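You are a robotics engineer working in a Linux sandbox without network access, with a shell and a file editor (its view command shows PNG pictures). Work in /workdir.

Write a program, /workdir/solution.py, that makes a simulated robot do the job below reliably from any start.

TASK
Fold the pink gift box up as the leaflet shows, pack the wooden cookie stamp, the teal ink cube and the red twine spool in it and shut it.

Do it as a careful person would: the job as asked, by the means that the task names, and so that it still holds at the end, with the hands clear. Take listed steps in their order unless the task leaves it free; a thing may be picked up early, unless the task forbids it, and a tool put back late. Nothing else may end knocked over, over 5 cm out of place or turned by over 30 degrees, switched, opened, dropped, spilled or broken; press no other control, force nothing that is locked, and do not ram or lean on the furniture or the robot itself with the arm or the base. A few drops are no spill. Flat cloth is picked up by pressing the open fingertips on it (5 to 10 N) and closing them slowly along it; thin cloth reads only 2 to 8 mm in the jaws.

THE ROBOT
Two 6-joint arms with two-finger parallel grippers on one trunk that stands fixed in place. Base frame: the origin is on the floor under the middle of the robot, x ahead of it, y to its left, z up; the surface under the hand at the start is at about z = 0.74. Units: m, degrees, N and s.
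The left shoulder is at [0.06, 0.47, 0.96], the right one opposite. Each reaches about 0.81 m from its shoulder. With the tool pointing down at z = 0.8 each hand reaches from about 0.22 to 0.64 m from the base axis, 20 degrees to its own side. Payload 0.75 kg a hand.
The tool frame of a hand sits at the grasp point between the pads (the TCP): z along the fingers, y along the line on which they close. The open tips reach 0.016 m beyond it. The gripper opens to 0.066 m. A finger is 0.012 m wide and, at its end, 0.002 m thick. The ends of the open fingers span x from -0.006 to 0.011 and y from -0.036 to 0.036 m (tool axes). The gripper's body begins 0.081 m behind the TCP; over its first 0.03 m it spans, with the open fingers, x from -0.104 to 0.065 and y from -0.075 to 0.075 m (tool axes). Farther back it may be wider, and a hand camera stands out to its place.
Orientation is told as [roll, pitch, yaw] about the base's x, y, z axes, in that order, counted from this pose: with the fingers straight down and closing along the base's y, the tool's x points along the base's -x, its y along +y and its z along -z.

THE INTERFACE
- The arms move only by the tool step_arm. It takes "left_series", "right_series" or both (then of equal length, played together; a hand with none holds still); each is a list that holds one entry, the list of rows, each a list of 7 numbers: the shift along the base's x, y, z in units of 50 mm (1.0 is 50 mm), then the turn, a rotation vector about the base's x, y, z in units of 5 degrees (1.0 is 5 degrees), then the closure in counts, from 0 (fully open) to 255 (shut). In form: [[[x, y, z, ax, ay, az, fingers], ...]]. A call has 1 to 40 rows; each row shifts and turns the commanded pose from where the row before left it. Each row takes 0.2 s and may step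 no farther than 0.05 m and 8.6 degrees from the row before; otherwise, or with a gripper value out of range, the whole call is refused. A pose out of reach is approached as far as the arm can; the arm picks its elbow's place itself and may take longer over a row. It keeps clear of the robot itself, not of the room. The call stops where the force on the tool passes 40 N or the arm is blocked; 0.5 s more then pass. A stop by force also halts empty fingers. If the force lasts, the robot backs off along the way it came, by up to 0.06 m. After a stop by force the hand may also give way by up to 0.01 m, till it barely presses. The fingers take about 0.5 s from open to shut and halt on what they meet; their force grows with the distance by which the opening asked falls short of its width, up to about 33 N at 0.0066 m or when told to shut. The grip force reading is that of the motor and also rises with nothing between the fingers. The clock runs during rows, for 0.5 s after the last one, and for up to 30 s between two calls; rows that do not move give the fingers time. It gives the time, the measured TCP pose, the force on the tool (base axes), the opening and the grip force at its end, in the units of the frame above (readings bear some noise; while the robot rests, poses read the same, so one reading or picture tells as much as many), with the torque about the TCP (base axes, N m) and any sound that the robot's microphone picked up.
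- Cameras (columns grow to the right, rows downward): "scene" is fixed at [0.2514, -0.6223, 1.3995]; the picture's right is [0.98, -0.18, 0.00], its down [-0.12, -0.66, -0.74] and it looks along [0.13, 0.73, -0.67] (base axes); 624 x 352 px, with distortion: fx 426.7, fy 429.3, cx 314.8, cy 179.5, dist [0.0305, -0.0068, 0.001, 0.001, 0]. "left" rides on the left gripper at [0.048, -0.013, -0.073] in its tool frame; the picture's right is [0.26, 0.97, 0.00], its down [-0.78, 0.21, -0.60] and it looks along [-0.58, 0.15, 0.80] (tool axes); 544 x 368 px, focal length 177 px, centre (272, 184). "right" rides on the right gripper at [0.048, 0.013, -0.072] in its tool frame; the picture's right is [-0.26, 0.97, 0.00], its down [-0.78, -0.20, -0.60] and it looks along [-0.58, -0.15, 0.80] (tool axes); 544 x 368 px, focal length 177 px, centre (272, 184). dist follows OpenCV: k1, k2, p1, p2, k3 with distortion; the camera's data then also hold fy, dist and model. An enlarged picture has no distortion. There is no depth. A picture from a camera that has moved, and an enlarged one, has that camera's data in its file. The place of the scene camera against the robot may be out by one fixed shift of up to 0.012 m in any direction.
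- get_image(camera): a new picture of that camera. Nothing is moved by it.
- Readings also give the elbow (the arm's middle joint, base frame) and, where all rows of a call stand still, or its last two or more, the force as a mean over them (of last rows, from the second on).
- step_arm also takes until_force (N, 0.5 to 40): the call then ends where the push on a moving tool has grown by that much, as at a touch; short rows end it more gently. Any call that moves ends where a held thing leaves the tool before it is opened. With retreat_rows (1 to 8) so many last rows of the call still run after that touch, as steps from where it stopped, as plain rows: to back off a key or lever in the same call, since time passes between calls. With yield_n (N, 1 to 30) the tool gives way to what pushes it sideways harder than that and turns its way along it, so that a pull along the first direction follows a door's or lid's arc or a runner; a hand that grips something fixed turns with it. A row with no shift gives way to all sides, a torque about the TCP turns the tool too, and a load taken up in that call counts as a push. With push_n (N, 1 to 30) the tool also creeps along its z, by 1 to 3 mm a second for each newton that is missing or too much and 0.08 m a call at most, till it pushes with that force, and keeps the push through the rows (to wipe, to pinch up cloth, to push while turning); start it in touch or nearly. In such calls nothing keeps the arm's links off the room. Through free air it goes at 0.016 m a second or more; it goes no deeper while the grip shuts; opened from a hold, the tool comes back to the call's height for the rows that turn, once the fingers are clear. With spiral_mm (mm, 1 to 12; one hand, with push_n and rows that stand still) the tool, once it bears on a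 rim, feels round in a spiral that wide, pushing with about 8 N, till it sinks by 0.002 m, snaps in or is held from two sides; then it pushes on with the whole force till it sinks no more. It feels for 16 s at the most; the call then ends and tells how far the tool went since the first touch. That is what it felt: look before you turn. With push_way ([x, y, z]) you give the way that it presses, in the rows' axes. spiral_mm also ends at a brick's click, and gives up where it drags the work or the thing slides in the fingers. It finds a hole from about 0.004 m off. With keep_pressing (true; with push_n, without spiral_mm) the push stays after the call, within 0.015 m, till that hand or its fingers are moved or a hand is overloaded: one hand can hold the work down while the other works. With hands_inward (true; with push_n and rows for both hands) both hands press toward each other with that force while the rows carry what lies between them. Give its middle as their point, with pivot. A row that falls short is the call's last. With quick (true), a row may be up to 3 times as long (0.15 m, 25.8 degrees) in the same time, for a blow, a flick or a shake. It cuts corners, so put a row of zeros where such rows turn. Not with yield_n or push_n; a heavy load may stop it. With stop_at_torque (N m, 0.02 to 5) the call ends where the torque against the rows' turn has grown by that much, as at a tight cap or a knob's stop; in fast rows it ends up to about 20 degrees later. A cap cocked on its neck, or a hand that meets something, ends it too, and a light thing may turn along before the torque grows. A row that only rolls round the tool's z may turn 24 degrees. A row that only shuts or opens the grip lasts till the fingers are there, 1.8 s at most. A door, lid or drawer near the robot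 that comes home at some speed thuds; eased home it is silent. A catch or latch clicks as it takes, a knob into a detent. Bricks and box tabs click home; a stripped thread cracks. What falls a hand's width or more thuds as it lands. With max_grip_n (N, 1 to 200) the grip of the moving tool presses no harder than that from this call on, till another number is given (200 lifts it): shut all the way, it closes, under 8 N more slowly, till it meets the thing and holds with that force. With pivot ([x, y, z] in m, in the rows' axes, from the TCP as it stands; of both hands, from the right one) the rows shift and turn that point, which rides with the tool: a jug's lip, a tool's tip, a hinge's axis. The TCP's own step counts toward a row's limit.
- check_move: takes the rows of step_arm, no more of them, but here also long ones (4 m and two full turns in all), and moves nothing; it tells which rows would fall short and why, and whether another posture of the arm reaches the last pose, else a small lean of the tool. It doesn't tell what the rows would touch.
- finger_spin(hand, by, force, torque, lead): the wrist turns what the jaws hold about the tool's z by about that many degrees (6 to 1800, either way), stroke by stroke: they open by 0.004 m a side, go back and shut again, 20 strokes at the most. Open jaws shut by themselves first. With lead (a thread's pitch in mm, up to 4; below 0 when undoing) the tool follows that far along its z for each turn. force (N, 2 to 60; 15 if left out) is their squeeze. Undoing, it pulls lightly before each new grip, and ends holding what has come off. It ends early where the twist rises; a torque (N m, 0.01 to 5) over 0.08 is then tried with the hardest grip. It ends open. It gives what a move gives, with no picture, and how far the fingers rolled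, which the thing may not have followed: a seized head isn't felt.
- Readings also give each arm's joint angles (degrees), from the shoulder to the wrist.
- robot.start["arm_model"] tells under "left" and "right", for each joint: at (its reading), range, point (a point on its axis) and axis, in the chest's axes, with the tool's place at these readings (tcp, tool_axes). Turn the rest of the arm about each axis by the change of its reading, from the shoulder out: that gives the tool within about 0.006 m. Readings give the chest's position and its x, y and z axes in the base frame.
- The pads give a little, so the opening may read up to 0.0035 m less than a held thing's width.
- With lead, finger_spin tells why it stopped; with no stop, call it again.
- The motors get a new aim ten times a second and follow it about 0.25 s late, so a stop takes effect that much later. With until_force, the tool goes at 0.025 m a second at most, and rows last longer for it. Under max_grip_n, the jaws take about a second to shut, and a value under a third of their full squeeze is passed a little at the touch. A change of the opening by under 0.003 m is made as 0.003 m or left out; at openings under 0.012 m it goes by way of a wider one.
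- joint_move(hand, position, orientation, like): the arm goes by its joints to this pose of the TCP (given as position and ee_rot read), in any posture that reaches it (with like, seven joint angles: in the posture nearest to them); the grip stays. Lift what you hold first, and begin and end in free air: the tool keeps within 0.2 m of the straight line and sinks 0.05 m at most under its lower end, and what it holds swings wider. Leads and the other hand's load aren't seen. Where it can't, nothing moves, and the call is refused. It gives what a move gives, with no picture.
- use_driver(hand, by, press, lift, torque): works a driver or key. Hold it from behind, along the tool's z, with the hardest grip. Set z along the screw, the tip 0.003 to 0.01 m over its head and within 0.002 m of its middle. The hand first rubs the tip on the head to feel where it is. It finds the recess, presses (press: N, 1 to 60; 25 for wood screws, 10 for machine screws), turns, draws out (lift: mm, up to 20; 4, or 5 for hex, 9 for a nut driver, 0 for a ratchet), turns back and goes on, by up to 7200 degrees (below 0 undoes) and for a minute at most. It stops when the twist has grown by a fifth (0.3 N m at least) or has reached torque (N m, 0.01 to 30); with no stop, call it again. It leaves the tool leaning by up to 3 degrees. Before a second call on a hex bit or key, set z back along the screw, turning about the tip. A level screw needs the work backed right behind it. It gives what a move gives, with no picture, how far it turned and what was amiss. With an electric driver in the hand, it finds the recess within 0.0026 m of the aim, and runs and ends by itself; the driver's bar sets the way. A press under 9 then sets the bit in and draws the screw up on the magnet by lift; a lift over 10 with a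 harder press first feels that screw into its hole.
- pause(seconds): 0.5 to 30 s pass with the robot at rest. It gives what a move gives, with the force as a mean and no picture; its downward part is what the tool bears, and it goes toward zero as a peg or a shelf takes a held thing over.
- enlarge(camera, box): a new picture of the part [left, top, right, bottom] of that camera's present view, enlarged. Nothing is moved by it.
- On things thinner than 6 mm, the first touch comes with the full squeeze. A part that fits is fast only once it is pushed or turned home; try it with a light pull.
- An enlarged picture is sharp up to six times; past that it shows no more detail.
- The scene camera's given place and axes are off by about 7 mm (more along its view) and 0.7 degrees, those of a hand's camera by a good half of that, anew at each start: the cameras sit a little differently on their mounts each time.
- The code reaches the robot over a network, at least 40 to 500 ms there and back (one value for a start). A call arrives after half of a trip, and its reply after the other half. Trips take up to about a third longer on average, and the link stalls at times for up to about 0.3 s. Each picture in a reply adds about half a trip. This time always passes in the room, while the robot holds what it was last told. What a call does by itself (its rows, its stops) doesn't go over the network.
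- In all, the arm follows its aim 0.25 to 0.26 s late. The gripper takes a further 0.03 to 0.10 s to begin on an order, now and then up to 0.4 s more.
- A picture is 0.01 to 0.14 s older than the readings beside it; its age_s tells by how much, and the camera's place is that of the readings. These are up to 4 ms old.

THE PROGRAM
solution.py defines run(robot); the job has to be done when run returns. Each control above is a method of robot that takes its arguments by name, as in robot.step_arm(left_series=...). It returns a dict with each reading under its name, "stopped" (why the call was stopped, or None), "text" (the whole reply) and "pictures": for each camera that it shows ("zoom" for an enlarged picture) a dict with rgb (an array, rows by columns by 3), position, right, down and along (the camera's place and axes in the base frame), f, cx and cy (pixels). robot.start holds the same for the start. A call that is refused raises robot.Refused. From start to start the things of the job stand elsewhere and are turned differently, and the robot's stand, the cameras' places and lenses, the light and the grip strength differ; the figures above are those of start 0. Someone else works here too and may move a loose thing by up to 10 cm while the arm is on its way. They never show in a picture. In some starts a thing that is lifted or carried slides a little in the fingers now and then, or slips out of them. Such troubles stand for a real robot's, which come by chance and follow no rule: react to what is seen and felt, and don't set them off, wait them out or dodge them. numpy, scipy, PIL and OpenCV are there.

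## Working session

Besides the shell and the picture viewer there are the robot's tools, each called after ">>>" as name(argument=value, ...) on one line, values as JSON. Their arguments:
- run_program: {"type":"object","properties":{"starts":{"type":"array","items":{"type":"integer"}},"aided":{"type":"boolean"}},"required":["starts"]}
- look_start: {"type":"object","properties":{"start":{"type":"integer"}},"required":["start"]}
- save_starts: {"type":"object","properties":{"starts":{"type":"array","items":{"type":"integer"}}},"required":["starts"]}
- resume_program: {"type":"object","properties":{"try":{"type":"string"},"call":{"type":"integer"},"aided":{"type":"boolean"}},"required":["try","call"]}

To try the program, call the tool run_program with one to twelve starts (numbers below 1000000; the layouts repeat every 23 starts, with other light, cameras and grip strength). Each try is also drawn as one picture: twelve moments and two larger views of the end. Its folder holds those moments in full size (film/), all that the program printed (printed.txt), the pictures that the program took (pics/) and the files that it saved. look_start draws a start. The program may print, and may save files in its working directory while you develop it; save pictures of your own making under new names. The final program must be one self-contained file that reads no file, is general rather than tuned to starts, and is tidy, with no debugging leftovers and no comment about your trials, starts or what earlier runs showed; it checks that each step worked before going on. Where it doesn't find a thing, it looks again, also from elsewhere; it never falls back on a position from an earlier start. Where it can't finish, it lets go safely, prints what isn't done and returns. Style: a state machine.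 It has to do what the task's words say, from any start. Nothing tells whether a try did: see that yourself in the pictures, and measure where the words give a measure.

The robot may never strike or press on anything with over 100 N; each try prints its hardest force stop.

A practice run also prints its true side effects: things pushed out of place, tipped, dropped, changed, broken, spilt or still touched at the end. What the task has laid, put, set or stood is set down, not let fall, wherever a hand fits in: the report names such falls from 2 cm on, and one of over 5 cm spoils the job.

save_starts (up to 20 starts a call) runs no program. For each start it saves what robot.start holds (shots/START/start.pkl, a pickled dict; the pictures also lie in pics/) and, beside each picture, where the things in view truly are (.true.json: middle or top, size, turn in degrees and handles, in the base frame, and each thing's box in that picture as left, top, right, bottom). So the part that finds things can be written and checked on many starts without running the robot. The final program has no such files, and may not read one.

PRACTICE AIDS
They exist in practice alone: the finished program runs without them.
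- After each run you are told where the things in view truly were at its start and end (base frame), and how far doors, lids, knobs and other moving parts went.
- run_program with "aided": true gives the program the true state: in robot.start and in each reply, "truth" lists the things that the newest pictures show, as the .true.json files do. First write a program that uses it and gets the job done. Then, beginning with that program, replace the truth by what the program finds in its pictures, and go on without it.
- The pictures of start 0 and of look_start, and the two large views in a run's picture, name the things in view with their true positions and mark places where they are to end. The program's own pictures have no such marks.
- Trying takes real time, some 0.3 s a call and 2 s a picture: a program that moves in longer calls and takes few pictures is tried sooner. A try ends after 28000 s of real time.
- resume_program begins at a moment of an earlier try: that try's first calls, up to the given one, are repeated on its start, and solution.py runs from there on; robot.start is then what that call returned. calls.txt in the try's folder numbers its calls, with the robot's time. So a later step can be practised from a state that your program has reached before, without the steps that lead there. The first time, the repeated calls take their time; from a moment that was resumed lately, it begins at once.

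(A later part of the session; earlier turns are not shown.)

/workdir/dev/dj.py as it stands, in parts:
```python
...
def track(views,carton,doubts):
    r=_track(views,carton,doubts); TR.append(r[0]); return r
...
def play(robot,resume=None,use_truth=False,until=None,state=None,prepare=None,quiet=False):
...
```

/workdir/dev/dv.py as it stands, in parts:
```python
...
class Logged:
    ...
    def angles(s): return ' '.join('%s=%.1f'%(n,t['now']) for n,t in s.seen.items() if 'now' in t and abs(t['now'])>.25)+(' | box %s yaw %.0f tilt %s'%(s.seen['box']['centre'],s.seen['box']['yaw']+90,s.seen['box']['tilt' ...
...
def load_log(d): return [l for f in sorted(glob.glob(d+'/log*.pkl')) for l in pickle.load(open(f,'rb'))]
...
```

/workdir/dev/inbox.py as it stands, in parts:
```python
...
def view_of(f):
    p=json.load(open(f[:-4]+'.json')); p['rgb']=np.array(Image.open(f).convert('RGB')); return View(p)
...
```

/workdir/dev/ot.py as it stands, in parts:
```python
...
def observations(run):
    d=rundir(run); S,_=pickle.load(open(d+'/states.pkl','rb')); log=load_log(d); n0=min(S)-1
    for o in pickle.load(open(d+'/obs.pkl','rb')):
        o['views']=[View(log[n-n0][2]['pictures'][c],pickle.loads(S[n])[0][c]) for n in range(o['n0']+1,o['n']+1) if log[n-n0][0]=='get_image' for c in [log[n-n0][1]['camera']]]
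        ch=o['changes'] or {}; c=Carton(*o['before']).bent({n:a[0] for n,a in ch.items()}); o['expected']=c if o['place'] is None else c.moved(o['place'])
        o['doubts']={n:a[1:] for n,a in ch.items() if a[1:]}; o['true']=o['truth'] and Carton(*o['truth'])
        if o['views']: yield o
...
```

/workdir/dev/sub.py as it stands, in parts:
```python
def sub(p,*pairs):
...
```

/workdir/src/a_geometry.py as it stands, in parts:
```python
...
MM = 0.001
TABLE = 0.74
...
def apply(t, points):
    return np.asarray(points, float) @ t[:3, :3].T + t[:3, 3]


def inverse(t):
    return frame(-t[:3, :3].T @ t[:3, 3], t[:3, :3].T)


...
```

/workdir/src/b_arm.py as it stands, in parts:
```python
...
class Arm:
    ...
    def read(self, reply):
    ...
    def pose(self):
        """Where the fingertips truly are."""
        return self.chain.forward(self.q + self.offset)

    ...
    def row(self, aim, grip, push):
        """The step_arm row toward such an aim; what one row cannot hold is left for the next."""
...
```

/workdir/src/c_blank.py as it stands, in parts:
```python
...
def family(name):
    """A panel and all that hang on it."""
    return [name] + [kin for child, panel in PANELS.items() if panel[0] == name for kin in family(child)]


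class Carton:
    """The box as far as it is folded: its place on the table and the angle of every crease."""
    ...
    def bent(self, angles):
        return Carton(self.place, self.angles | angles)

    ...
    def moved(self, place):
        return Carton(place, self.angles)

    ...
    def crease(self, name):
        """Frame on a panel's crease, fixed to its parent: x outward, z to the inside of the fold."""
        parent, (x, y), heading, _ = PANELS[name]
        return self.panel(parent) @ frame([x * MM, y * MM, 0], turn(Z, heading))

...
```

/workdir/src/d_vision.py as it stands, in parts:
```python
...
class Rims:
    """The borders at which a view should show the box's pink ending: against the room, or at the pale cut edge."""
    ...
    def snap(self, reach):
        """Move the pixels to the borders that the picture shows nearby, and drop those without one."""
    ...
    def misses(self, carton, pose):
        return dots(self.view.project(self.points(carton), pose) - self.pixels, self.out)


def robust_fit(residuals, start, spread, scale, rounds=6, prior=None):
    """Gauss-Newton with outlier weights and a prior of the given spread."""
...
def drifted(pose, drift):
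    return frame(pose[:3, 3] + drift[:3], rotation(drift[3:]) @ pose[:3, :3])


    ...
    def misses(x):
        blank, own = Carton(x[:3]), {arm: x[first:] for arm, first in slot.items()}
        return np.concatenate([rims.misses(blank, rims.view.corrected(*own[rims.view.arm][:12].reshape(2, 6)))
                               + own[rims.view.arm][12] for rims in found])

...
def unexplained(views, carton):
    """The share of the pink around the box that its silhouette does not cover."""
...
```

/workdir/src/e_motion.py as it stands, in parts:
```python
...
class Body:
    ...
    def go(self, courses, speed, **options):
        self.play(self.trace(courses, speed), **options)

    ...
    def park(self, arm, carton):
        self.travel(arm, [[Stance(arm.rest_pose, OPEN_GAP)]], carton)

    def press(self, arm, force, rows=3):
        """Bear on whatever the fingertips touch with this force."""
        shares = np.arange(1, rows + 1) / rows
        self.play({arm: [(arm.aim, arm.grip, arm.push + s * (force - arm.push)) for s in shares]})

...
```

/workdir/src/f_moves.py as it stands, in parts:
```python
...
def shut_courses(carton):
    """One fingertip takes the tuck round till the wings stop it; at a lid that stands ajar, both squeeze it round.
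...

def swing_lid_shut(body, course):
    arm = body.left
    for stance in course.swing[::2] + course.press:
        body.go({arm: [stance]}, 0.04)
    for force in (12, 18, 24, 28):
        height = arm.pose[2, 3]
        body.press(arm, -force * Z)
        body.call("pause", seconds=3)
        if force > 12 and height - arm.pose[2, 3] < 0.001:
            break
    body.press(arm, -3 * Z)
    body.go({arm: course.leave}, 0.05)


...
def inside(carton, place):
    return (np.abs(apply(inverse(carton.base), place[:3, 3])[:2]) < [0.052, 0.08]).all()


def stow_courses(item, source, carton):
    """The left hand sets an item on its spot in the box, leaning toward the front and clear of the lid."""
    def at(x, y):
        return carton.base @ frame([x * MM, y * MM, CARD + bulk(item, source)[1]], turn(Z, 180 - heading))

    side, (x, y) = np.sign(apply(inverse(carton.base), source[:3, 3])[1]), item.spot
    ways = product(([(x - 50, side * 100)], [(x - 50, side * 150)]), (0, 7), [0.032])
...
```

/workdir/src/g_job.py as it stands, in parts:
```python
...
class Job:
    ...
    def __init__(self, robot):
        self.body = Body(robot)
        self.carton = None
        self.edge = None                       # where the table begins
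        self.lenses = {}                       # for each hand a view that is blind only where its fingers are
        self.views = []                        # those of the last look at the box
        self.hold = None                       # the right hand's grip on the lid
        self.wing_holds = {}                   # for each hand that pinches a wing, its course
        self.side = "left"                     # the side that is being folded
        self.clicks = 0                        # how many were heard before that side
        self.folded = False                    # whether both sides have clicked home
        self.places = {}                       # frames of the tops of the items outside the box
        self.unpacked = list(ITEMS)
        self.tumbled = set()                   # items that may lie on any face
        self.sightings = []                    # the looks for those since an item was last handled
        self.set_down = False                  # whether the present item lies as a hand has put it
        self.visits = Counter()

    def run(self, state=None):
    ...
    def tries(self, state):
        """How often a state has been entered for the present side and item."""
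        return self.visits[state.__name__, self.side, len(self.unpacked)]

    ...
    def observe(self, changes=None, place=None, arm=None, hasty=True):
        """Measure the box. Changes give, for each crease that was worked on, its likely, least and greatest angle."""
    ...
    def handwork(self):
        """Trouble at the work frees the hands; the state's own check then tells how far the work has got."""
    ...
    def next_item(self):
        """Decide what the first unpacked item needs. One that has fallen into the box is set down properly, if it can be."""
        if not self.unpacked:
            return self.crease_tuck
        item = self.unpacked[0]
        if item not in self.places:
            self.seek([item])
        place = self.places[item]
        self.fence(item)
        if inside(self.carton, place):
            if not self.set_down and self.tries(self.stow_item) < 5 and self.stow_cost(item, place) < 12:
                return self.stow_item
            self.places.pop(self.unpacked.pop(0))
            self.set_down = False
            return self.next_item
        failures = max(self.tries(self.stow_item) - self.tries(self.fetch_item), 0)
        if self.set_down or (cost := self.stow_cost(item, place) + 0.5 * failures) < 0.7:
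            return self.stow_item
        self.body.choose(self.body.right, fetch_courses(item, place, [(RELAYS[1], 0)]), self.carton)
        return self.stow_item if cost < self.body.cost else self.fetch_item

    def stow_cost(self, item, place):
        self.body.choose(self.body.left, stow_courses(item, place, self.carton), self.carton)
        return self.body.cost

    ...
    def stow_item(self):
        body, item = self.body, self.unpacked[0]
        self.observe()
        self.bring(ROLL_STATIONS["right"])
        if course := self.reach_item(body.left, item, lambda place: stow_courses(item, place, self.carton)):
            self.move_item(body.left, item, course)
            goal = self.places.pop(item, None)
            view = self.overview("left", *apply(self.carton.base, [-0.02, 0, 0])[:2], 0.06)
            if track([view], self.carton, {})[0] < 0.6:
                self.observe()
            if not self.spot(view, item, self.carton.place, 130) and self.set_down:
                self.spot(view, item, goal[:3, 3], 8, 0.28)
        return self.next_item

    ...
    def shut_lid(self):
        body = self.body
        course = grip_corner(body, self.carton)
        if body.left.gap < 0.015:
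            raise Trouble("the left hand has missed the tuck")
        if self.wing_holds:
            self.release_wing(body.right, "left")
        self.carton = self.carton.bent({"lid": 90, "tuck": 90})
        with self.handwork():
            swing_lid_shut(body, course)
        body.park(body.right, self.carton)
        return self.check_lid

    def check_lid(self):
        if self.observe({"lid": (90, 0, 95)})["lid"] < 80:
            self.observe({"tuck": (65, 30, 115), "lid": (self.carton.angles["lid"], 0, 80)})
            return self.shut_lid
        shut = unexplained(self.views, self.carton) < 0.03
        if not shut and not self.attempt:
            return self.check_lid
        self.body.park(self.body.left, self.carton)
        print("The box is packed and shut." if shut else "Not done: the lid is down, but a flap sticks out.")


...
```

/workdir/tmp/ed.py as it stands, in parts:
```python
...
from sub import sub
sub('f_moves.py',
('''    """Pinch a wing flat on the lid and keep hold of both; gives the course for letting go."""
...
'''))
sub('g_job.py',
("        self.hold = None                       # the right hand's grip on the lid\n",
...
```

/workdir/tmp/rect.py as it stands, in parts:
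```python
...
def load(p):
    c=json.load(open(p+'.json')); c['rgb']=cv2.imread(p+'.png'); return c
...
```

```bash
cd /workdir && cat > tmp/lidh.py <<'EOF'
import sys; sys.path.insert(0,'/workdir/dev')
from ot import *
for d in sorted(glob.glob('/workdir/runs/091*')+glob.glob('/workdir/runs/089*')+glob.glob('/workdir/runs/088*')):
    run=str(int(d.split('/')[-1][:3]))+'.'+d.split('start')[1]
    try: O=[o for o in observations(run) if 'lid' in o['doubts'] and 'tuck' not in o['doubts']]
    except Exception as e: continue
    for o in O:
        sh,c=dv.track(o['views'],o['expected'],o['doubts']); t=o['true']
        h=lambda c:(c.crease('tuck')[2,3]-TABLE)*1e3
        # the same views with the lid expected ajar
        print(run,len(o['views']),'%.2f'%sh,'B%.0f L%.0f h%.1f'%(c.angles['back'],c.angles['lid'],h(c)),t and 'true B%.0f L%.0f h%.1f'%(t.angles['back'],t.angles['lid'],h(t)),flush=True)
EOF
python3 tmp/lidh.py; cat > tmp/lid124.py <<'EOF'
import sys; sys.path.insert(0,'/workdir/dev')
from inbox import *
for d in sorted(glob.glob('/workdir/runs/09[78]*')):
    f=sorted(glob.glob(d+'/pics/*_left.png'))[-1]; v=view_of(f)
    c=Carton((.37,.22,np.radians(-188)),A|{'lid':90,'tuck':90,'left wing':104,'right wing':104})
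    sh,c=track([v],c,{'lid':(0,95)})
    for reach in (5,4,3,2):
        r=Rims(v,c,v.pose,[n for n in c.shown if n not in family('lid')]).snap(reach)
        x=robust_fit(lambda x:r.misses(c,drifted(v.pose,x)),np.zeros(6),np.r_[[.01]*3,[.05]*3],1.,4); v.pose=drifted(v.pose,x)
    sh,c=track([v],c,{'lid':(0,95)})
    print(d[-3:],'%.2f'%sh,'B%.0f L%.0f h%.1f'%(c.angles['back'],c.angles['lid'],(c.crease('tuck')[2,3]-TABLE)*1e3),end='; ',flush=True)
EOF
python3 tmp/lid124.py
```

```text
88.36 1 0.99 B91 L89 h65.2 true B91 L92 h59.9
88.38 1 0.99 B82 L91 h77.0 true B91 L91 h59.9
88.39 1 1.00 B91 L95 h53.0 true B91 L91 h59.9
88.50 1 1.00 B91 L95 h52.3 true B91 L92 h59.9
88.51 1 0.98 B91 L88 h68.2 true B91 L92 h59.9
88.54 1 0.99 B91 L89 h64.0 true B91 L92 h59.9
88.56 1 1.00 B91 L95 h53.0 true B91 L91 h59.9
89.25 3 0.76 B92 L-2 h179.5 true B90 L1 h179.5
89.25 2 0.99 B91 L90 h62.6 true B91 L91 h59.9
89.34 3 0.76 B90 L3 h179.3 true B90 L5 h179.0
89.34 1 0.99 B86 L92 h69.3 true B91 L92 h59.9
89.57 3 0.76 B90 L4 h179.1 true B90 L5 h179.0
89.57 2 0.99 B85 L92 h71.5 true B91 L91 h59.9
89.58 1 0.99 B89 L89 h67.6 None
89.59 1 0.99 B91 L90 h63.6 true B91 L92 h59.9
89.62 1 0.99 B91 L89 h62.9 true B91 L91 h59.9
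89.64 1 0.99 B86 L95 h62.7 true B91 L92 h59.9
91.73 2 0.98 B91 L95 h53.1 true B91 L92 h59.9
91.75 1 0.99 B90 L89 h65.0 true B91 L92 h59.9
91.79 1 0.99 B91 L89 h64.9 true B91 L92 h59.9
91.80 1 0.99 B91 L89 h65.1 true B91 L92 h59.9
91.81 1 0.99 B91 L90 h63.8 true B91 L91 h59.9
91.82 1 0.99 B89 L90 h65.3 true B91 L92 h59.9
91.83 1 0.99 B86 L95 h62.6 true B91 L92 h59.9
91.84 1 1.00 B90 L90 h64.7 true B91 L92 h59.9
91.85 1 0.99 B91 L90 h62.8 true B91 L92 h59.9
91.86 1 1.00 B92 L95 h50.5 true B91 L92 h59.9
91.87 1 0.99 B90 L90 h64.3 true B91 L92 h59.9
91.88 2 0.95 B93 L90 h59.4 true B91 L92 h59.9
101 0.99 B82 L94 h71.9; 102 1.00 B91 L95 h51.6; 103 1.00 B91 L95 h51.5; 104 0.94 B91 L87 h68.7; 105 0.99 B87 L95 h61.1; 106 0.88 B90 L95 h55.6; 107 1.00 B92 L94 h52.9; 108 1.00 B92 L91 h59.7; 109 0.99 B86 L95 h62.6; 110 0.99 B91 L88 h66.1; 111 1.00 B92 L95 h50.3; 112 1.00 B90 L94 h55.4; 113 1.00 B82 L94 h71.0; 114 0.98 B83 L93 h72.3; 115 0.99 B89 L94 h57.3; 116 1.00 B92 L94 h52.3; 117 0.99 B89 L89 h67.0; 118 1.00 B82 L85 h88.7; 119 0.99 B87 L95 h60.2; 120 1.00 B92 L95 h51.3; 121 0.98 B89 L95 h56.0; 122 0.98 B91 L95 h53.2; 123 0.58 B88 L-1 h179.3; 124 0.97 B85 L95 h64.6; 
```

```bash
cd /workdir && cat > tmp/lidt.py <<'EOF'
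import sys; sys.path.insert(0,'/workdir/dev')
from dj import *
for d in sorted(glob.glob('/workdir/runs/091*')+glob.glob('/workdir/runs/089*')+glob.glob('/workdir/runs/088*')):
    try: snaps=pickle.load(open(d+'/snaps.pkl','rb')); S,_=pickle.load(open(d+'/states.pkl','rb'))
    except Exception: continue
    ks=sorted(snaps); names={k:pickle.loads(snaps[k])[1] for k in ks}
    idx=[i for i,k in enumerate(ks) if names[k]=='check_lid' and names[ks[i-1]]=='shut_lid']
    if not idx: continue
    log=load_log(d); n0=min(S)-1
    for i in idx:
        V=pickle.loads(snaps[ks[i-1]])[0]; arm=V['body'].left; row=[]; last=None
        want=next(iter(shut_courses(V['carton']))).press[-1].pose[2,3]
        for n in range(ks[i-1]+1,ks[i]+1):
            name,kw,r=log[n-n0]
            if name=='pause' and kw['seconds']==3 or last==n-1:
                arm.read(r) if hasattr(arm,'read') else arm.update(r)
                row.append('%s%.1f'%('' if name=='pause' else 's',(arm.pose[2,3]-want)*1e3))
                if name=='pause': last=n
        T=pickle.loads(snaps[ks[i]])[2]
        print(d[-11:],*row,'lid',T.get('lid',{}).get('now'),flush=True)
EOF
grep -n "def " src/b_arm.py | head -30; python3 tmp/lidt.py
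```

```text
3:def discomfort(margins):
13:    def __init__(self, start, side):
24:    def links(self, q):
34:    def forward(self, q):
37:    def jacobian(self, q):
41:    def droop(self, q):
51:    def solve(self, goal, q):
64:    def postures(self, poses):
99:    def __init__(self, start, side):
114:    def read(self, reply):
125:    def rest_pose(self):
129:    def pose(self):
134:    def target(self):
138:    def lead(self, aim, grip, push):
147:    def row(self, aim, grip, push):
157:    def learn_sag(self, share):
161:    def restart(self, sunk):
088_start36 -2.6 s-2.7 -2.7 s-2.3 lid 91.5
088_start38 -2.6 s-2.6 -2.6 s-0.1 lid 91.4
088_start39 -2.1 s-2.5 -2.6 s1.7 lid 91.4
088_start50 -2.2 s-2.4 -2.4 s-0.5 lid 91.5
088_start51 -3.4 s-4.0 -4.0 s-0.6 lid 91.5
088_start54 -2.1 s-2.1 -2.1 s-0.4 lid 91.5
088_start56 -3.2 s-3.3 -3.3 s-1.1 lid 91.4
089_start25 25.9 s25.2 lid 3.4
089_start25 -3.0 s-3.0 -3.0 s-1.6 lid 91.3
089_start34 lid 5.8
089_start34 -3.0 s-3.0 -3.0 s-1.5 lid 91.5
089_start57 lid 5.4
089_start57 -2.4 s-2.4 -2.5 s-0.4 lid 91.4
089_start58 -2.5 s-2.5 -2.5 s-1.4 lid 91.5
089_start59 2.0 s-2.4 -2.5 s-2.7 -2.7 s5.3 lid 91.5
089_start62 -1.6 s-1.6 -1.7 s-0.8 lid 91.4
089_start64 -0.9 s-1.0 -1.0 s0.7 lid 91.5
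091_start73 -3.3 s-3.5 -3.5 s0.8 lid 91.5
091_start75 -1.4 s-1.4 -1.5 s0.2 lid 91.5
091_start79 -2.8 s-2.9 -3.0 s0.6 lid 91.5
091_start80 -2.6 s-2.6 -2.6 s-2.6 lid 91.5
091_start81 -3.6 s-3.6 -3.6 s0.0 lid 91.4
091_start82 2.7 s-1.1 -1.9 s-3.4 -3.5 s-3.6 -3.6 s4.5 lid 91.5
091_start83 -0.7 s-0.9 -0.9 s1.1 lid 91.5
091_start84 -3.3 s-3.3 -3.3 s-1.0 lid 91.5
091_start85 -2.3 s-2.4 -2.4 s-1.2 lid 91.5
091_start86 -2.0 s-2.5 -2.5 s1.5 lid 91.5
091_start87 -2.4 s-2.4 -2.4 s-1.4 lid 91.5
091_start88 -0.6 s-0.8 -0.8 s2.3 lid 91.5
```

```bash
cd /workdir && python3 - <<'EOF'
import sys; sys.path.insert(0,'/workdir/dev')
from sub import sub
sub('f_moves.py',
('''def swing_lid_shut(body, course):
    arm = body.left
''','''def swing_lid_shut(body, course):
    """Tells whether the finger on the lid has come down to the height of the shut box."""
    arm, home = body.left, course.press[-1].pose[2, 3] + 0.005
'''),
('''        if force > 12 and height - arm.pose[2, 3] < 0.001:
            break
    body.press(arm, -3 * Z)
    body.go({arm: course.leave}, 0.05)
''','''        if force > 12 and height - 0.001 < arm.pose[2, 3] < home:
            break
    height = arm.pose[2, 3]
    body.press(arm, -3 * Z)
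    body.go({arm: course.leave}, 0.05)
    return height < home
'''),
('''    return (np.abs(apply(inverse(carton.base), place[:3, 3])[:2]) < [0.052, 0.08]).all()
''','''    return (np.abs(apply(inverse(carton.base), place[:3, 3])[:2]) < [0.052, 0.08]).all()


def in_the_way(item, carton, place):
    """Whether an item in the box reaches to where the tuck or a wing comes down."""
    local = inverse(carton.base) @ place
    reach = item.width * MM / 2 * (np.abs(local[:2, :2]).sum(1) if item.width == item.size else np.ones(2))
    return local[0, 3] - reach[0] < -0.048 or abs(local[1, 3]) + reach[1] > 0.066
'''))
sub('g_job.py',
('''        self.visits = Counter()
''','''        self.lid_home = False                  # whether the lid was felt to be all the way down
        self.visits = Counter()
'''),
('''        """Decide what the first unpacked item needs. One that has fallen into the box is set down properly, if it can be."""''',
'''        """Decide what the first unpacked item needs. One that has fallen into the box, or lies in the way of a flap,
        is set down anew if it can be."""'''),
('''            if not self.set_down and self.tries(self.stow_item) < 5 and self.stow_cost(item, place) < 12:
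''','''            amiss = not self.set_down or in_the_way(item, self.carton, place)
            if amiss and self.tries(self.stow_item) < 5 and self.stow_cost(item, place) < 12:
'''),
('''            if track([view], self.carton, {})[0] < 0.6:
                self.observe()
''','''            fit, seen = track([view], self.carton, {})
            if fit < 0.6:
                self.observe()
            else:
                self.carton = self.carton.moved(seen.place)
'''),
('''        self.carton = self.carton.bent({"lid": 90, "tuck": 90})
        with self.handwork():
            swing_lid_shut(body, course)
''','''        self.carton, self.lid_home = self.carton.bent({"lid": 90, "tuck": 90}), False
        with self.handwork():
            self.lid_home = swing_lid_shut(body, course)
'''),
('''        shut = unexplained(self.views, self.carton) < 0.03
        if not shut and not self.attempt:
            return self.check_lid
        self.body.park(self.body.left, self.carton)
        print("The box is packed and shut." if shut else "Not done: the lid is down, but a flap sticks out.")
''','''        neat = unexplained(self.views, self.carton) < 0.03
        if not neat and not self.attempt:
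            return self.check_lid
        self.body.park(self.body.left, self.carton)
        if not self.lid_home:
            print("Not done: the lid does not go all the way down.")
        else:
            print("The box is packed and shut." if neat else "Not done: the lid is down, but a flap sticks out.")
'''))
EOF
cat dev/stub_faults.py; cat dev/faults.py | head -50; sed -n 80,110p dev/dj.py; cat dev/build.sh; python3 dev/inbox.py 98 2>&1 | tail -12
```

```text
import sys,os; sys.path.insert(0,'/workdir/dev')
from dj import *
import faults as F
def run(robot):
    s=int(os.getcwd().split('start')[-1])
    if s in(25,34,57): F.tuck()
    else: F.drops(s,1+s%2); Job.TRIES=7
    play(robot,quiet=True)
"""Practice only: mishaps made by hand, to exercise the recovery paths."""
import dv
from dv import *
def once(name,f,nth=1):
    old=getattr(dv,name); n=[0]
    def g(*a,**k):
        n[0]+=1
        if n[0]==nth: print('fault:',name); return f(old,*a,**k)
        return old(*a,**k)
    setattr(dv,name,g)
def tuck():
    def f(old,body,course):
        course.swing=[s._replace(gap=OPEN_GAP) for s in course.swing]; course.press=[s._replace(gap=OPEN_GAP) for s in course.press]
        body.squeeze(body.left,OPEN_GAP,5); old(body,course)
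    once('swing_lid_shut',f)
def wing(k):
    def f(old,body,course,place):
        arm=body.left; body.go({arm:course.slide[:4 if k else 2]},.06)
        if k:
            blank=Carton(place); blank.coming=[blank.bent({"back":a}) for a in range(70,151,10)]; hold_down(body,blank,'right'); body.go({arm:course.swing[:k]},.06)
        body.squeeze(arm,.03,3); body.move(arm,[backed(arm.target,.04)]); body.squeeze(arm,0,3); raise Trouble('the fingers have lost their hold')
    once('raise_back_wall',f)
def drops(seed,each=2):
    """each item is let go of so many times on the left hand's way, at random places and slants"""
    rng=np.random.default_rng(seed); old=dv.transfer; done=Counter()
    def g(body,arm,course):
        J=sys._getframe(1).f_locals['self']; item=J.unpacked[0]; move=body.move
        if arm is body.right or done[item]>=each: return old(body,arm,course)
        def m(a,poses,*r,**k):
            del body.move
            if len(poses)<4: return move(a,poses,*r,**k)
            done[item]+=1; j=max(int(len(poses)*rng.uniform(.1,1)),1); move(a,poses[:j],*r,**k); P=a.target
            tilts=[P@frame(axes=turn(Y,s*t)) for t in([0] if rng.random()<.2 else [70,60,50,35]) for s in(1,-1)]; T=P
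            for t in tilts:
                t=raised(t,.015); q,miss=a.chain.solve(blend(P,t,.5),a.aim); q,miss=a.chain.solve(t,q)
                if miss<.001 and q[4]>.3 and body.clearances(a,[q],[OPEN_GAP],J.carton)[0]>.008: T=t; break
            print('fault: drop',item.name,j,len(poses),'tilt %.0f'%apart(P,T)[1]); move(a,[T],.08); body.squeeze(a,OPEN_GAP,3); body.squeeze(a,0,4); move(a,[P],.08)
        body.move=m
        try: return old(body,arm,course)
        finally: vars(body).pop('move',None)
    dv.transfer=g
def hold(name,nth=1):
    def f(old,body,*a,**k):
        arm=body.right; p=arm.target; body.press(arm,0*Z); body.squeeze(arm,.03,3); body.move(arm,[backed(p,.1)]); body.squeeze(arm,0,4); return old(body,*a,**k)
    once(name,f,nth)
def lost_carry(nth):
    def f(old,body,carton,places):
        old(body,carton,[carton.place+.55*(places[-1]-carton.place)]); raise Trouble('the fingers have lost their hold')
    once('carry',f,nth)
        J=DevJob.__new__(DevJob); vars(J).update(V); J.body.robot=R; R.n=resume[1]; R.T={**T,**R.T}; J.lenses={}; J.sightings=[]
        for side,v in pickle.load(open(J.lens_file,'rb')).items():
            l=View.__new__(View); vars(l).update(v); l.arm=J.body.arms[side]; J.lenses[l.arm]=l
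        last=J.last; J.setup(); J.last=last; first=getattr(J,state or name)
    else: J=DevJob(R); J.setup(); first=None
    J.use_truth,J.until=use_truth,until
    if prepare: prepare(J)
    try: J.run(first)
    finally:
        print('[%d %ds] end, real %ds'%(R.n,clock(R),time.time()-J.t0))
        if real(robot): R.save(); pickle.dump(J.snaps,open('snaps.pkl','wb')); pickle.dump(J.obs,open('obs.pkl','wb'))
    return J
#!/bin/bash
cd /workdir; python3 - <<'P'
import glob,re
s='\n\n'.join(open(f).read().strip('\n')+'\n' for f in sorted(glob.glob('src/[a-x]_*.py')))
open('solution.py','w').write(s)
P
python3 -m py_compile solution.py && wc -l solution.py
113 719 0.99 cu(27 27 -0) sp(28 -30 -27) st(-18 -3 6)
114 780 0.99 cu(30 26 1) sp(28 -28 -23) st(-19 -2 1)
115 706 0.98 cu(25 27 -3) sp(26 -29 -9) st(-23 -1 6)
116 687 0.98 cu(25 28 -0) sp(28 -28 -42) st(-24 1 6)
117 701 0.99 cu(27 30 -1) sp(28 -28 -19) st(-22 3 -1)
118 735 0.98 cu(25 29 1) sp(25 -29 -29) st(-20 -1 -2)
119 733 0.98 cu(25 30 -1) sp(31 -28 -34) st(-22 2 -1)
120 706 0.96 cu(26 30 -0) sp(27 -26 -21) st(-21 1 3)
121 745 0.94 cu(28 31 -1) sp(32 -27 -22) st(-18 0 -1)
122 688 0.99 cu(24 27 -3) sp(24 -29 -18) st(-23 -2 -0)
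123 674 0.97 cu(25 30 2) sp(31 -28 -1) -
124 681 0.97 cu(30 30 -0) sp(34 -27 -21) st(-30 6 -3)
```

```bash
cd /workdir && cat >> dev/faults.py <<'EOF'
def spot(word,where,cure=True):
    old=dv.stow_courses
    def g(item,source,carton):
        if word in item.name and not dv.inside(carton,source): item=item._replace(spot=where)
        return old(item,source,carton)
    dv.stow_courses=g
    if not cure: dv.in_the_way=lambda *a:False
EOF
cat > solution.py <<'EOF'
import sys,os; sys.path.insert(0,'/workdir/dev')
from dj import *
import faults as F
def run(robot):
    s=int(os.getcwd().split('start')[-1])
    if s==124: F.spot('stamp',(-31,6))
    if s==43: F.spot('stamp',(-35,-8))
    if s==44: F.spot('stamp',(-33,6),False)
    if s==45: F.spot('stamp',(-31,6),False)
    if s==46: F.spot('cube',(20,52))
    play(robot,quiet=True)
EOF
timeout 550 python3 dev/dry.py 16 2>&1 | tail -8
```

```text
     tuck=60 Lw=172 Rw=104 |375 220 -188  ~  
[525 1003s] shut_lid
[551 1051s] check_lid
     lid=90 tuck=90 Lw=104 |375 220 -188  ~  
[554 1056s] check_lid
     lid=90 |375 220 -188  ~  
Not done: the lid is down, but a flap sticks out.
[558 1064s] end, real 52s
```

>>> run_program(starts=[123,124,43,44,45,46], aided=true)

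```text
start 123: the program ran to its end; ended at 1673 s after 729 calls; force stops 0; side effects: none; picture: runs/099_start123/film.png
truly, at the start (base frame, m): pink gift box middle [0.331, -0.007, 0.741], turned -65.0 degrees; wooden cookie stamp middle [0.293, -0.263, 0.753], turned -124.0 degrees; pink gift box inside top [0.334, -0.005, 0.743], turned -65.0 degrees; teal ink cube middle [0.356, -0.305, 0.753], turned -124.0 degrees; red twine spool middle [0.418, -0.346, 0.753], turned -124.0 degrees; pink gift box front wall middle [0.249, -0.045, 0.741], turned to 0.0 degrees (shut 90.0, open 0.0); narrow kit tray middle [0.356, -0.305, 0.745], turned -124.0 degrees; pink gift box left front ear middle [0.201, 0.061, 0.741], turned to -0.0 degrees (shut 90.0, open 0.0); pink gift box left outer wall middle [0.278, 0.107, 0.741], turned to -0.0 degrees (shut 90.0, open 0.0); pink gift box right front ear middle [0.299, -0.149, 0.741], turned to -0.0 degrees (shut 90.0, open 0.0); pink gift box back wall middle [0.413, 0.032, 0.741], turned to -0.0 degrees (shut 90.0, open 0.0); pink gift box right outer wall middle [0.383, -0.12, 0.741], turned to -0.0 degrees (shut 90.0, open 0.0); pink gift box left wall top middle [0.263, 0.138, 0.741], turned to 0.0 degrees (shut 90.0, open 0.0); pink gift box left back ear middle [0.362, 0.136, 0.741], turned to 0.0 degrees (shut 90.0, open 0.0); pink gift box right wall top middle [0.398, -0.151, 0.741], turned to 0.0 degrees (shut 90.0, open 0.0); pink gift box right back ear middle [0.46, -0.074, 0.741], turned to 0.0 degrees (shut 90.0, open 0.0)
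truly, at the end (base frame, m): pink gift box right wall top middle [0.382, 0.305, 0.805], turned to 80.7 degrees (shut 90.0, open 0.0); pink gift box right lid wing middle [0.379, 0.292, 0.779], turned to 103.3 degrees (shut 90.0, open 0.0); pink gift box right outer wall middle [0.382, 0.309, 0.773], turned to 89.6 degrees (shut 90.0, open 0.0); pink gift box right inner wall middle [0.381, 0.302, 0.775], turned to 98.5 degrees (shut 90.0, open 0.0); narrow kit tray middle [0.354, -0.305, 0.745], turned -123.0 degrees; pink gift box lid middle [0.367, 0.217, 0.802], turned to 91.5 degrees (shut 90.0, open 0.0); pink gift box back wall middle [0.31, 0.226, 0.773], turned to 90.8 degrees (shut 90.0, open 0.0); pink gift box front wall middle [0.426, 0.207, 0.773], turned to 89.3 degrees (shut 90.0, open 0.0); pink gift box left wall top middle [0.353, 0.127, 0.805], turned to 82.6 degrees (shut 90.0, open 0.0); pink gift box left inner wall middle [0.354, 0.131, 0.774], turned to 96.7 degrees (shut 90.0, open 0.0); pink gift box left outer wall middle [0.353, 0.124, 0.773], turned to 89.6 degrees (shut 90.0, open 0.0)
truly, parts that move: pink gift box front wall turns from 90 (shut) to 0 (open) degrees: 0 at the start, 0 to 155.7 on the way, 89.3 at the end; pink gift box left front ear turns from 90 (shut) to 0 (open) degrees: -0 at the start, -56 to 143.2 on the way, 89.5 at the end; pink gift box left outer wall turns from 90 (shut) to 0 (open) degrees: -0 at the start, -0.4 to 90.6 on the way, 89.6 at the end; pink gift box right front ear turns from 90 (shut) to 0 (open) degrees: -0 at the start, -56 to 150.6 on the way, 89.5 at the end; pink gift box back wall turns from 90 (shut) to 0 (open) degrees: -0 at the start, -0 to 91.2 on the way, 90.8 at the end;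 pink gift box right outer wall turns from 90 (shut) to 0 (open) degrees: -0 at the start, -5 to 90.4 on the way, 89.6 at the end; pink gift box left wall top turns from 90 (shut) to 0 (open) degrees: 0 at the start, 0 to 98.9 on the way, 82.6 at the end; pink gift box left back ear turns from 90 (shut) to 0 (open) degrees: 0 at the start, -1.7 to 155.9 on the way, 89.5 at the end
crease_wing: the box is not where it was
The box is packed and shut.
[729 1673s] end, real 1787s

start 124: the program ran to its end; ended at 1693 s after 795 calls; force stops 0; side effects: none; picture: runs/099_start124/film.png
truly, at the start (base frame, m): pink gift box middle [0.387, 0.175, 0.741], turned -71.0 degrees; wooden cookie stamp middle [0.571, -0.324, 0.753], turned 14.0 degrees; pink gift box inside top [0.391, 0.177, 0.743], turned -71.0 degrees; teal ink cube middle [0.553, -0.251, 0.753], turned 14.0 degrees; red twine spool middle [0.534, -0.178, 0.753], turned 14.0 degrees; pink gift box right inner wall middle [0.45, -0.008, 0.741], turned to 0.0 degrees (shut 90.0, open 0.0); narrow kit tray middle [0.553, -0.251, 0.745], turned 14.0 degrees; pink gift box right wall top middle [0.439, 0.024, 0.741], turned to 0.0 degrees (shut 90.0, open 0.0); pink gift box right front ear middle [0.341, 0.036, 0.741], turned to -0.0 degrees (shut 90.0, open 0.0); pink gift box right outer wall middle [0.428, 0.057, 0.741], turned to -0.0 degrees (shut 90.0, open 0.0); pink gift box front wall middle [0.302, 0.146, 0.741], turned to 0.0 degrees (shut 90.0, open 0.0); pink gift box right back ear middle [0.509, 0.094, 0.741], turned to 0.0 degrees (shut 90.0, open 0.0); pink gift box left front ear middle [0.265, 0.256, 0.741], turned to -0.0 degrees (shut 90.0, open 0.0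); pink gift box back wall middle [0.473, 0.205, 0.741], turned to -0.0 degrees (shut 90.0, open 0.0); pink gift box left outer wall middle [0.346, 0.293, 0.741], turned to -0.0 degrees (shut 90.0, open 0.0); pink gift box left wall top middle [0.335, 0.326, 0.741], turned to 0.0 degrees (shut 90.0, open 0.0)
truly, at the end (base frame, m): pink gift box right wall top middle [0.377, 0.314, 0.805], turned to 82.5 degrees (shut 90.0, open 0.0); pink gift box right lid wing middle [0.374, 0.301, 0.779], turned to 103.3 degrees (shut 90.0, open 0.0); pink gift box right outer wall middle [0.377, 0.317, 0.773], turned to 89.6 degrees (shut 90.0, open 0.0); pink gift box right inner wall middle [0.376, 0.31, 0.774], turned to 96.7 degrees (shut 90.0, open 0.0); pink gift box lid middle [0.364, 0.225, 0.802], turned to 91.5 degrees (shut 90.0, open 0.0); pink gift box back wall middle [0.307, 0.233, 0.773], turned to 90.8 degrees (shut 90.0, open 0.0); pink gift box front wall middle [0.423, 0.216, 0.773], turned to 89.3 degrees (shut 90.0, open 0.0); pink gift box left wall top middle [0.352, 0.135, 0.805], turned to 82.5 degrees (shut 90.0, open 0.0); pink gift box left inner wall middle [0.353, 0.139, 0.774], turned to 96.8 degrees (shut 90.0, open 0.0); pink gift box left outer wall middle [0.352, 0.132, 0.773], turned to 89.6 degrees (shut 90.0, open 0.0); narrow kit tray middle [0.552, -0.251, 0.745], turned 14.0 degrees
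truly, parts that move: pink gift box right inner wall turns from 90 (shut) to 0 (open) degrees: 0 at the start, 0 to 114.5 on the way, 96.7 at the end; pink gift box right wall top turns from 90 (shut) to 0 (open) degrees: 0 at the start, -0.3 to 99.7 on the way, 82.5 at the end; pink gift box right front ear turns from 90 (shut) to 0 (open) degrees: -0 at the start, -55.1 to 151.4 on the way, 89.5 at the end; pink gift box right outer wall turns from 90 (shut) to 0 (open) degrees: -0 at the start, -0 to 90.4 on the way, 89.6 at the end; pink gift box front wall turns from 90 (shut) to 0 (open) degrees: 0 at the start, 0 to 155.4 on the way, 89.3 at the end; pink gift box right back ear turns from 90 (shut) to 0 (open) degrees: 0 at the start, -1.7 to 149.9 on the way, 89.5 at the end; pink gift box left front ear turns from 90 (shut) to 0 (open) degrees: -0 at the start, -55.1 to 140.7 on the way, 89.5 at the end; pink gift box back wall turns from 90 (shut) to 0 (open) degrees: -0 at the start, -0.1 to 91.2 on the way, 90.8 at the end
The box is packed and shut.
[795 1692s] end, real 1850s

start 43: the program ran to its end; ended at 1929 s after 869 calls; force stops 0; side effects: none; picture: runs/099_start43/film.png
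truly, at the start (base frame, m): pink gift box middle [0.327, 0.113, 0.741], turned -77.0 degrees; wooden cookie stamp middle [0.549, -0.312, 0.753], turned 17.0 degrees; pink gift box inside top [0.331, 0.114, 0.743], turned -77.0 degrees; teal ink cube middle [0.527, -0.24, 0.753], turned 17.0 degrees; red twine spool middle [0.505, -0.169, 0.753], turned 17.0 degrees; pink gift box back wall middle [0.416, 0.134, 0.741], turned to -0.0 degrees (shut 90.0, open 0.0); pink gift box right outer wall middle [0.356, -0.008, 0.741], turned to -0.0 degrees (shut 90.0, open 0.0); pink gift box front wall middle [0.24, 0.092, 0.741], turned to 0.0 degrees (shut 90.0, open 0.0); pink gift box right back ear middle [0.441, 0.021, 0.741], turned to 0.0 degrees (shut 90.0, open 0.0); pink gift box right wall top middle [0.364, -0.042, 0.741], turned to 0.0 degrees (shut 90.0, open 0.0); pink gift box right front ear middle [0.268, -0.021, 0.741], turned to -0.0 degrees (shut 90.0, open 0.0); pink gift box left outer wall middle [0.298, 0.235, 0.741], turned to -0.0 degrees (shut 90.0, open 0.0); pink gift box right inner wall middle [0.372, -0.076, 0.741], turned to 0.0 degrees (shut 90.0, open 0.0); pink gift box left back ear middle [0.387, 0.247, 0.741], turned to 0.0 degrees (shut 90.0, open 0.0); pink gift box lid middle [0.502, 0.155, 0.741], turned to -0.0 degrees (shut 90.0, open 0.0); pink gift box left front ear middle [0.214, 0.205, 0.741], turned to -0.0 degrees (shut 90.0, open 0.0)
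truly, at the end (base frame, m): pink gift box right wall top middle [0.389, 0.309, 0.805], turned to 81.1 degrees (shut 90.0, open 0.0); pink gift box right lid wing middle [0.389, 0.295, 0.789], turned to 103.3 degrees (shut 90.0, open 0.0); pink gift box right outer wall middle [0.389, 0.312, 0.773], turned to 89.6 degrees (shut 90.0, open 0.0); pink gift box right inner wall middle [0.388, 0.305, 0.775], turned to 98.2 degrees (shut 90.0, open 0.0); pink gift box lid middle [0.373, 0.22, 0.812], turned to 81.6 degrees (shut 90.0, open 0.0); pink gift box back wall middle [0.316, 0.23, 0.773], turned to 91.2 degrees (shut 90.0, open 0.0); pink gift box tuck flap middle [0.429, 0.211, 0.791], turned to 97.1 degrees (shut 90.0, open 0.0); pink gift box front wall middle [0.432, 0.211, 0.773], turned to 89.7 degrees (shut 90.0, open 0.0); pink gift box left wall top middle [0.359, 0.131, 0.805], turned to 81.3 degrees (shut 90.0, open 0.0); narrow kit tray middle [0.526, -0.24, 0.745], turned 17.0 degrees; pink gift box left outer wall middle [0.359, 0.128, 0.773], turned to 89.6 degrees (shut 90.0, open 0.0)
truly, parts that move: pink gift box back wall turns from 90 (shut) to 0 (open) degrees: -0 at the start, -0 to 91.2 on the way, 91.2 at the end; pink gift box right outer wall turns from 90 (shut) to 0 (open) degrees: -0 at the start, -0 to 90.4 on the way, 89.6 at the end; pink gift box front wall turns from 90 (shut) to 0 (open) degrees: 0 at the start, 0 to 153.7 on the way, 89.7 at the end; pink gift box right back ear turns from 90 (shut) to 0 (open) degrees: 0 at the start, -1.4 to 155.7 on the way, 89.5 at the end; pink gift box right wall top turns from 90 (shut) to 0 (open) degrees: 0 at the start, -0.3 to 99.7 on the way, 81.1 at the end; pink gift box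 right front ear turns from 90 (shut) to 0 (open) degrees: -0 at the start, -49.3 to 148.7 on the way, 89.5 at the end; pink gift box left outer wall turns from 90 (shut) to 0 (open) degrees: -0 at the start, -0.9 to 90.4 on the way, 89.6 at the end; pink gift box right inner wall turns from 90 (shut) to 0 (open) degrees: 0 at the start, 0 to 106.6 on the way, 98.2 at the end
Not done: the lid does not go all the way down.
[869 1928s] end, real 2028s

start 44: the program ran to its end; ended at 1545 s after 775 calls; force stops 0; side effects: none; picture: runs/099_start44/film.png
truly, at the start (base frame, m): pink gift box middle [0.436, 0.227, 0.741], turned -46.0 degrees; wooden cookie stamp middle [0.292, -0.114, 0.753], turned -84.0 degrees; pink gift box inside top [0.438, 0.23, 0.743], turned -46.0 degrees; teal ink cube middle [0.367, -0.106, 0.753], turned -84.0 degrees; red twine spool middle [0.441, -0.098, 0.753], turned -84.0 degrees; pink gift box back wall middle [0.5, 0.29, 0.741], turned to -0.0 degrees (shut 90.0, open 0.0); pink gift box left back ear middle [0.418, 0.372, 0.741], turned to 0.0 degrees (shut 90.0, open 0.0); pink gift box left outer wall middle [0.348, 0.316, 0.741], turned to -0.0 degrees (shut 90.0, open 0.0); narrow kit tray middle [0.367, -0.106, 0.745], turned -84.0 degrees; pink gift box left wall top middle [0.324, 0.341, 0.741], turned to 0.0 degrees (shut 90.0, open 0.0); pink gift box front wall middle [0.371, 0.164, 0.741], turned to 0.0 degrees (shut 90.0, open 0.0); pink gift box lid middle [0.564, 0.352, 0.741], turned to -0.0 degrees (shut 90.0, open 0.0); pink gift box left front ear middle [0.291, 0.248, 0.741], turned to -0.0 degrees (shut 90.0, open 0.0); pink gift box left lid wing middle [0.491, 0.428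, 0.741], turned to 0.0 degrees (shut 90.0, open 0.0); pink gift box right back ear middle [0.581, 0.206, 0.741], turned to 0.0 degrees (shut 90.0, open 0.0); pink gift box right outer wall middle [0.523, 0.138, 0.741], turned to -0.0 degrees (shut 90.0, open 0.0)
truly, at the end (base frame, m): pink gift box right wall top middle [0.387, 0.308, 0.805], turned to 81.4 degrees (shut 90.0, open 0.0); pink gift box right lid wing middle [0.384, 0.294, 0.779], turned to 103.3 degrees (shut 90.0, open 0.0); pink gift box right outer wall middle [0.388, 0.311, 0.773], turned to 89.6 degrees (shut 90.0, open 0.0); pink gift box right inner wall middle [0.387, 0.304, 0.775], turned to 97.9 degrees (shut 90.0, open 0.0); pink gift box lid middle [0.372, 0.219, 0.802], turned to 91.5 degrees (shut 90.0, open 0.0); pink gift box back wall middle [0.315, 0.228, 0.773], turned to 90.8 degrees (shut 90.0, open 0.0); narrow kit tray middle [0.355, -0.11, 0.745], turned -84.0 degrees; pink gift box front wall middle [0.432, 0.209, 0.773], turned to 89.3 degrees (shut 90.0, open 0.0); pink gift box left wall top middle [0.359, 0.129, 0.805], turned to 90.1 degrees (shut 90.0, open 0.0); pink gift box left inner wall middle [0.359, 0.133, 0.774], turned to 89.3 degrees (shut 90.0, open 0.0); pink gift box left outer wall middle [0.358, 0.126, 0.773], turned to 89.6 degrees (shut 90.0, open 0.0)
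truly, parts that move: pink gift box back wall turns from 90 (shut) to 0 (open) degrees: -0 at the start, -0.1 to 91.2 on the way, 90.8 at the end; pink gift box left back ear turns from 90 (shut) to 0 (open) degrees: 0 at the start, 0 to 151.5 on the way, 89.5 at the end; pink gift box left outer wall turns from 90 (shut) to 0 (open) degrees: -0 at the start, -0.3 to 90.4 on the way, 89.6 at the end; pink gift box left wall top turns from 90 (shut) to 0 (open) degrees: 0 at the start, 0 to 91.8 on the way, 90.1 at the end; pink gift box front wall turns from 90 (shut) to 0 (open) degrees: 0 at the start, 0 to 155 on the way, 89.3 at the end; pink gift box lid turns from 90 (shut) to 0 (open) degrees: -0 at the start, -0 to 91.5 on the way, 91.5 at the end; pink gift box left front ear turns from 90 (shut) to 0 (open) degrees: -0 at the start, -53.8 to 140.1 on the way, 89.5 at the end; pink gift box left lid wing turns from 90 (shut) to 0 (open) degrees: 0 at the start, -22.2 to 172 on the way, 103.3 at the end
The box is packed and shut.
[775 1544s] end, real 1763s

start 45: the program ran to its end; ended at 1738 s after 812 calls; force stops 0; side effects: none; picture: runs/099_start45/film.png
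truly, at the start (base frame, m): pink gift box middle [0.351, 0.13, 0.741], turned -153.0 degrees; wooden cookie stamp middle [0.447, -0.292, 0.753], turned 66.0 degrees; pink gift box inside top [0.353, 0.127, 0.743], turned -153.0 degrees; teal ink cube middle [0.378, -0.261, 0.753], turned 66.0 degrees; red twine spool middle [0.31, -0.231, 0.753], turned 66.0 degrees; pink gift box back wall middle [0.392, 0.05, 0.741], turned to -0.0 degrees (shut 90.0, open 0.0); pink gift box right back ear middle [0.288, -0.002, 0.741], turned to 0.0 degrees (shut 90.0, open 0.0); pink gift box right outer wall middle [0.24, 0.073, 0.741], turned to -0.0 degrees (shut 90.0, open 0.0); pink gift box lid middle [0.433, -0.029, 0.741], turned to -0.0 degrees (shut 90.0, open 0.0); pink gift box right wall top middle [0.209, 0.057, 0.741], turned to 0.0 degrees (shut 90.0, open 0.0); pink gift box right lid wing middle [0.34, -0.078, 0.741], turned to 0.0 degrees (shut 90.0, open 0.0); pink gift box front wall middle [0.31, 0.211, 0.741], turned to 0.0 degrees (shut 90.0, open 0.0); pink gift box left back ear middle [0.495, 0.104, 0.741], turned to 0.0 degrees (shut 90.0, open 0.0); narrow kit tray middle [0.378, -0.261, 0.745], turned 66.0 degrees; pink gift box right inner wall middle [0.178, 0.042, 0.741], turned to 0.0 degrees (shut 90.0, open 0.0); pink gift box right front ear middle [0.207, 0.157, 0.741], turned to -0.0 degrees (shut 90.0, open 0.0)
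truly, at the end (base frame, m): pink gift box right wall top middle [0.377, 0.31, 0.805], turned to 80.9 degrees (shut 90.0, open 0.0); pink gift box right lid wing middle [0.374, 0.296, 0.779], turned to 103.3 degrees (shut 90.0, open 0.0); pink gift box right outer wall middle [0.377, 0.313, 0.773], turned to 89.6 degrees (shut 90.0, open 0.0); pink gift box right inner wall middle [0.376, 0.306, 0.775], turned to 98.3 degrees (shut 90.0, open 0.0); narrow kit tray middle [0.379, -0.261, 0.745], turned 66.0 degrees; pink gift box lid middle [0.364, 0.22, 0.802], turned to 91.4 degrees (shut 90.0, open 0.0); pink gift box back wall middle [0.306, 0.228, 0.773], turned to 90.9 degrees (shut 90.0, open 0.0); pink gift box front wall middle [0.423, 0.212, 0.773], turned to 89.4 degrees (shut 90.0, open 0.0); pink gift box left wall top middle [0.352, 0.131, 0.805], turned to 81.1 degrees (shut 90.0, open 0.0); pink gift box left inner wall middle [0.353, 0.135, 0.775], turned to 98.2 degrees (shut 90.0, open 0.0); pink gift box left outer wall middle [0.352, 0.128, 0.773], turned to 89.6 degrees (shut 90.0, open 0.0)
truly, parts that move: pink gift box back wall turns from 90 (shut) to 0 (open) degrees: -0 at the start, -0.1 to 91.2 on the way, 90.9 at the end; pink gift box right back ear turns from 90 (shut) to 0 (open) degrees: 0 at the start, -0.1 to 155.5 on the way, 89.5 at the end; pink gift box right outer wall turns from 90 (shut) to 0 (open) degrees: -0 at the start, -0.1 to 90.4 on the way, 89.6 at the end; pink gift box lid turns from 90 (shut) to 0 (open) degrees: -0 at the start, -2.3 to 91.4 on the way, 91.4 at the end; pink gift box right wall top turns from 90 (shut) to 0 (open) degrees: 0 at the start, -0.2 to 99.6 on the way, 80.9 at the end; pink gift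 box right lid wing turns from 90 (shut) to 0 (open) degrees: 0 at the start, -0.9 to 172 on the way, 103.3 at the end; pink gift box front wall turns from 90 (shut) to 0 (open) degrees: 0 at the start, 0 to 152.5 on the way, 89.4 at the end; pink gift box left back ear turns from 90 (shut) to 0 (open) degrees: 0 at the start, 0 to 151.9 on the way, 89.5 at the end
The box is packed and shut.
[812 1737s] end, real 1883s

start 46: the program ran to its end; ended at 1542 s after 740 calls; force stops 0; side effects: none; picture: runs/099_start46/film.png
truly, at the start (base frame, m): pink gift box middle [0.318, 0.237, 0.741], turned -115.0 degrees; wooden cookie stamp middle [0.461, -0.267, 0.753], turned 33.0 degrees; pink gift box inside top [0.322, 0.235, 0.743], turned -115.0 degrees; teal ink cube middle [0.42, -0.205, 0.753], turned 33.0 degrees; red twine spool middle [0.378, -0.142, 0.753], turned 33.0 degrees; pink gift box back wall middle [0.4, 0.198, 0.741], turned to -0.0 degrees (shut 90.0, open 0.0); narrow kit tray middle [0.42, -0.205, 0.745], turned 33.0 degrees; pink gift box left back ear middle [0.448, 0.304, 0.741], turned to 0.0 degrees (shut 90.0, open 0.0); pink gift box lid middle [0.481, 0.16, 0.741], turned to -0.0 degrees (shut 90.0, open 0.0); pink gift box left outer wall middle [0.372, 0.35, 0.741], turned to -0.0 degrees (shut 90.0, open 0.0); pink gift box left lid wing middle [0.526, 0.255, 0.741], turned to 0.0 degrees (shut 90.0, open 0.0); pink gift box left wall top middle [0.386, 0.381, 0.741], turned to 0.0 degrees (shut 90.0, open 0.0); pink gift box right back ear middle [0.349, 0.093, 0.741], turned to 0.0 degrees (shut 90.0, open 0.0); pink gift box left inner wall middle [0.401, 0.412, 0.741], turned to 0.0 degrees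 (shut 90.0, open 0.0); pink gift box front wall middle [0.237, 0.275, 0.741], turned to 0.0 degrees (shut 90.0, open 0.0); pink gift box left front ear middle [0.287, 0.38, 0.741], turned to -0.0 degrees (shut 90.0, open 0.0)
truly, at the end (base frame, m): pink gift box right wall top middle [0.384, 0.299, 0.805], turned to 83.8 degrees (shut 90.0, open 0.0); pink gift box right outer wall middle [0.385, 0.302, 0.773], turned to 89.6 degrees (shut 90.0, open 0.0); pink gift box right lid wing middle [0.381, 0.286, 0.779], turned to 103.3 degrees (shut 90.0, open 0.0); pink gift box right inner wall middle [0.384, 0.295, 0.774], turned to 95.5 degrees (shut 90.0, open 0.0); pink gift box lid middle [0.368, 0.21, 0.802], turned to 91.5 degrees (shut 90.0, open 0.0); pink gift box back wall middle [0.311, 0.22, 0.773], turned to 90.8 degrees (shut 90.0, open 0.0); narrow kit tray middle [0.419, -0.205, 0.745], turned 33.0 degrees; pink gift box front wall middle [0.428, 0.2, 0.773], turned to 89.3 degrees (shut 90.0, open 0.0); pink gift box left wall top middle [0.354, 0.121, 0.804], turned to 92.7 degrees (shut 90.0, open 0.0); pink gift box left inner wall middle [0.355, 0.125, 0.773], turned to 86.7 degrees (shut 90.0, open 0.0); pink gift box left outer wall middle [0.353, 0.118, 0.773], turned to 89.6 degrees (shut 90.0, open 0.0)
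truly, parts that move: pink gift box back wall turns from 90 (shut) to 0 (open) degrees: -0 at the start, -0.2 to 91.2 on the way, 90.8 at the end; pink gift box left back ear turns from 90 (shut) to 0 (open) degrees: 0 at the start, -0.3 to 155.7 on the way, 89.5 at the end; pink gift box lid turns from 90 (shut) to 0 (open) degrees: -0 at the start, -0.5 to 91.5 on the way, 91.5 at the end; pink gift box left outer wall turns from 90 (shut) to 0 (open) degrees: -0 at the start, -4.5 to 90.4 on the way, 89.6 at the end; pink gift box left lid wing turns from 90 (shut) to 0 (open) degrees: 0 at the start, -22 to 172 on the way, 103.3 at the end; pink gift box left wall top turns from 90 (shut) to 0 (open) degrees: 0 at the start, -0.4 to 99.3 on the way, 92.7 at the end; pink gift box right back ear turns from 90 (shut) to 0 (open) degrees: 0 at the start, -0.2 to 151.5 on the way, 89.5 at the end; pink gift box left inner wall turns from 90 (shut) to 0 (open) degrees: 0 at the start, -0.1 to 109.4 on the way, 86.7 at the end
The box is packed and shut.
[740 1542s] end, real 1730s
```

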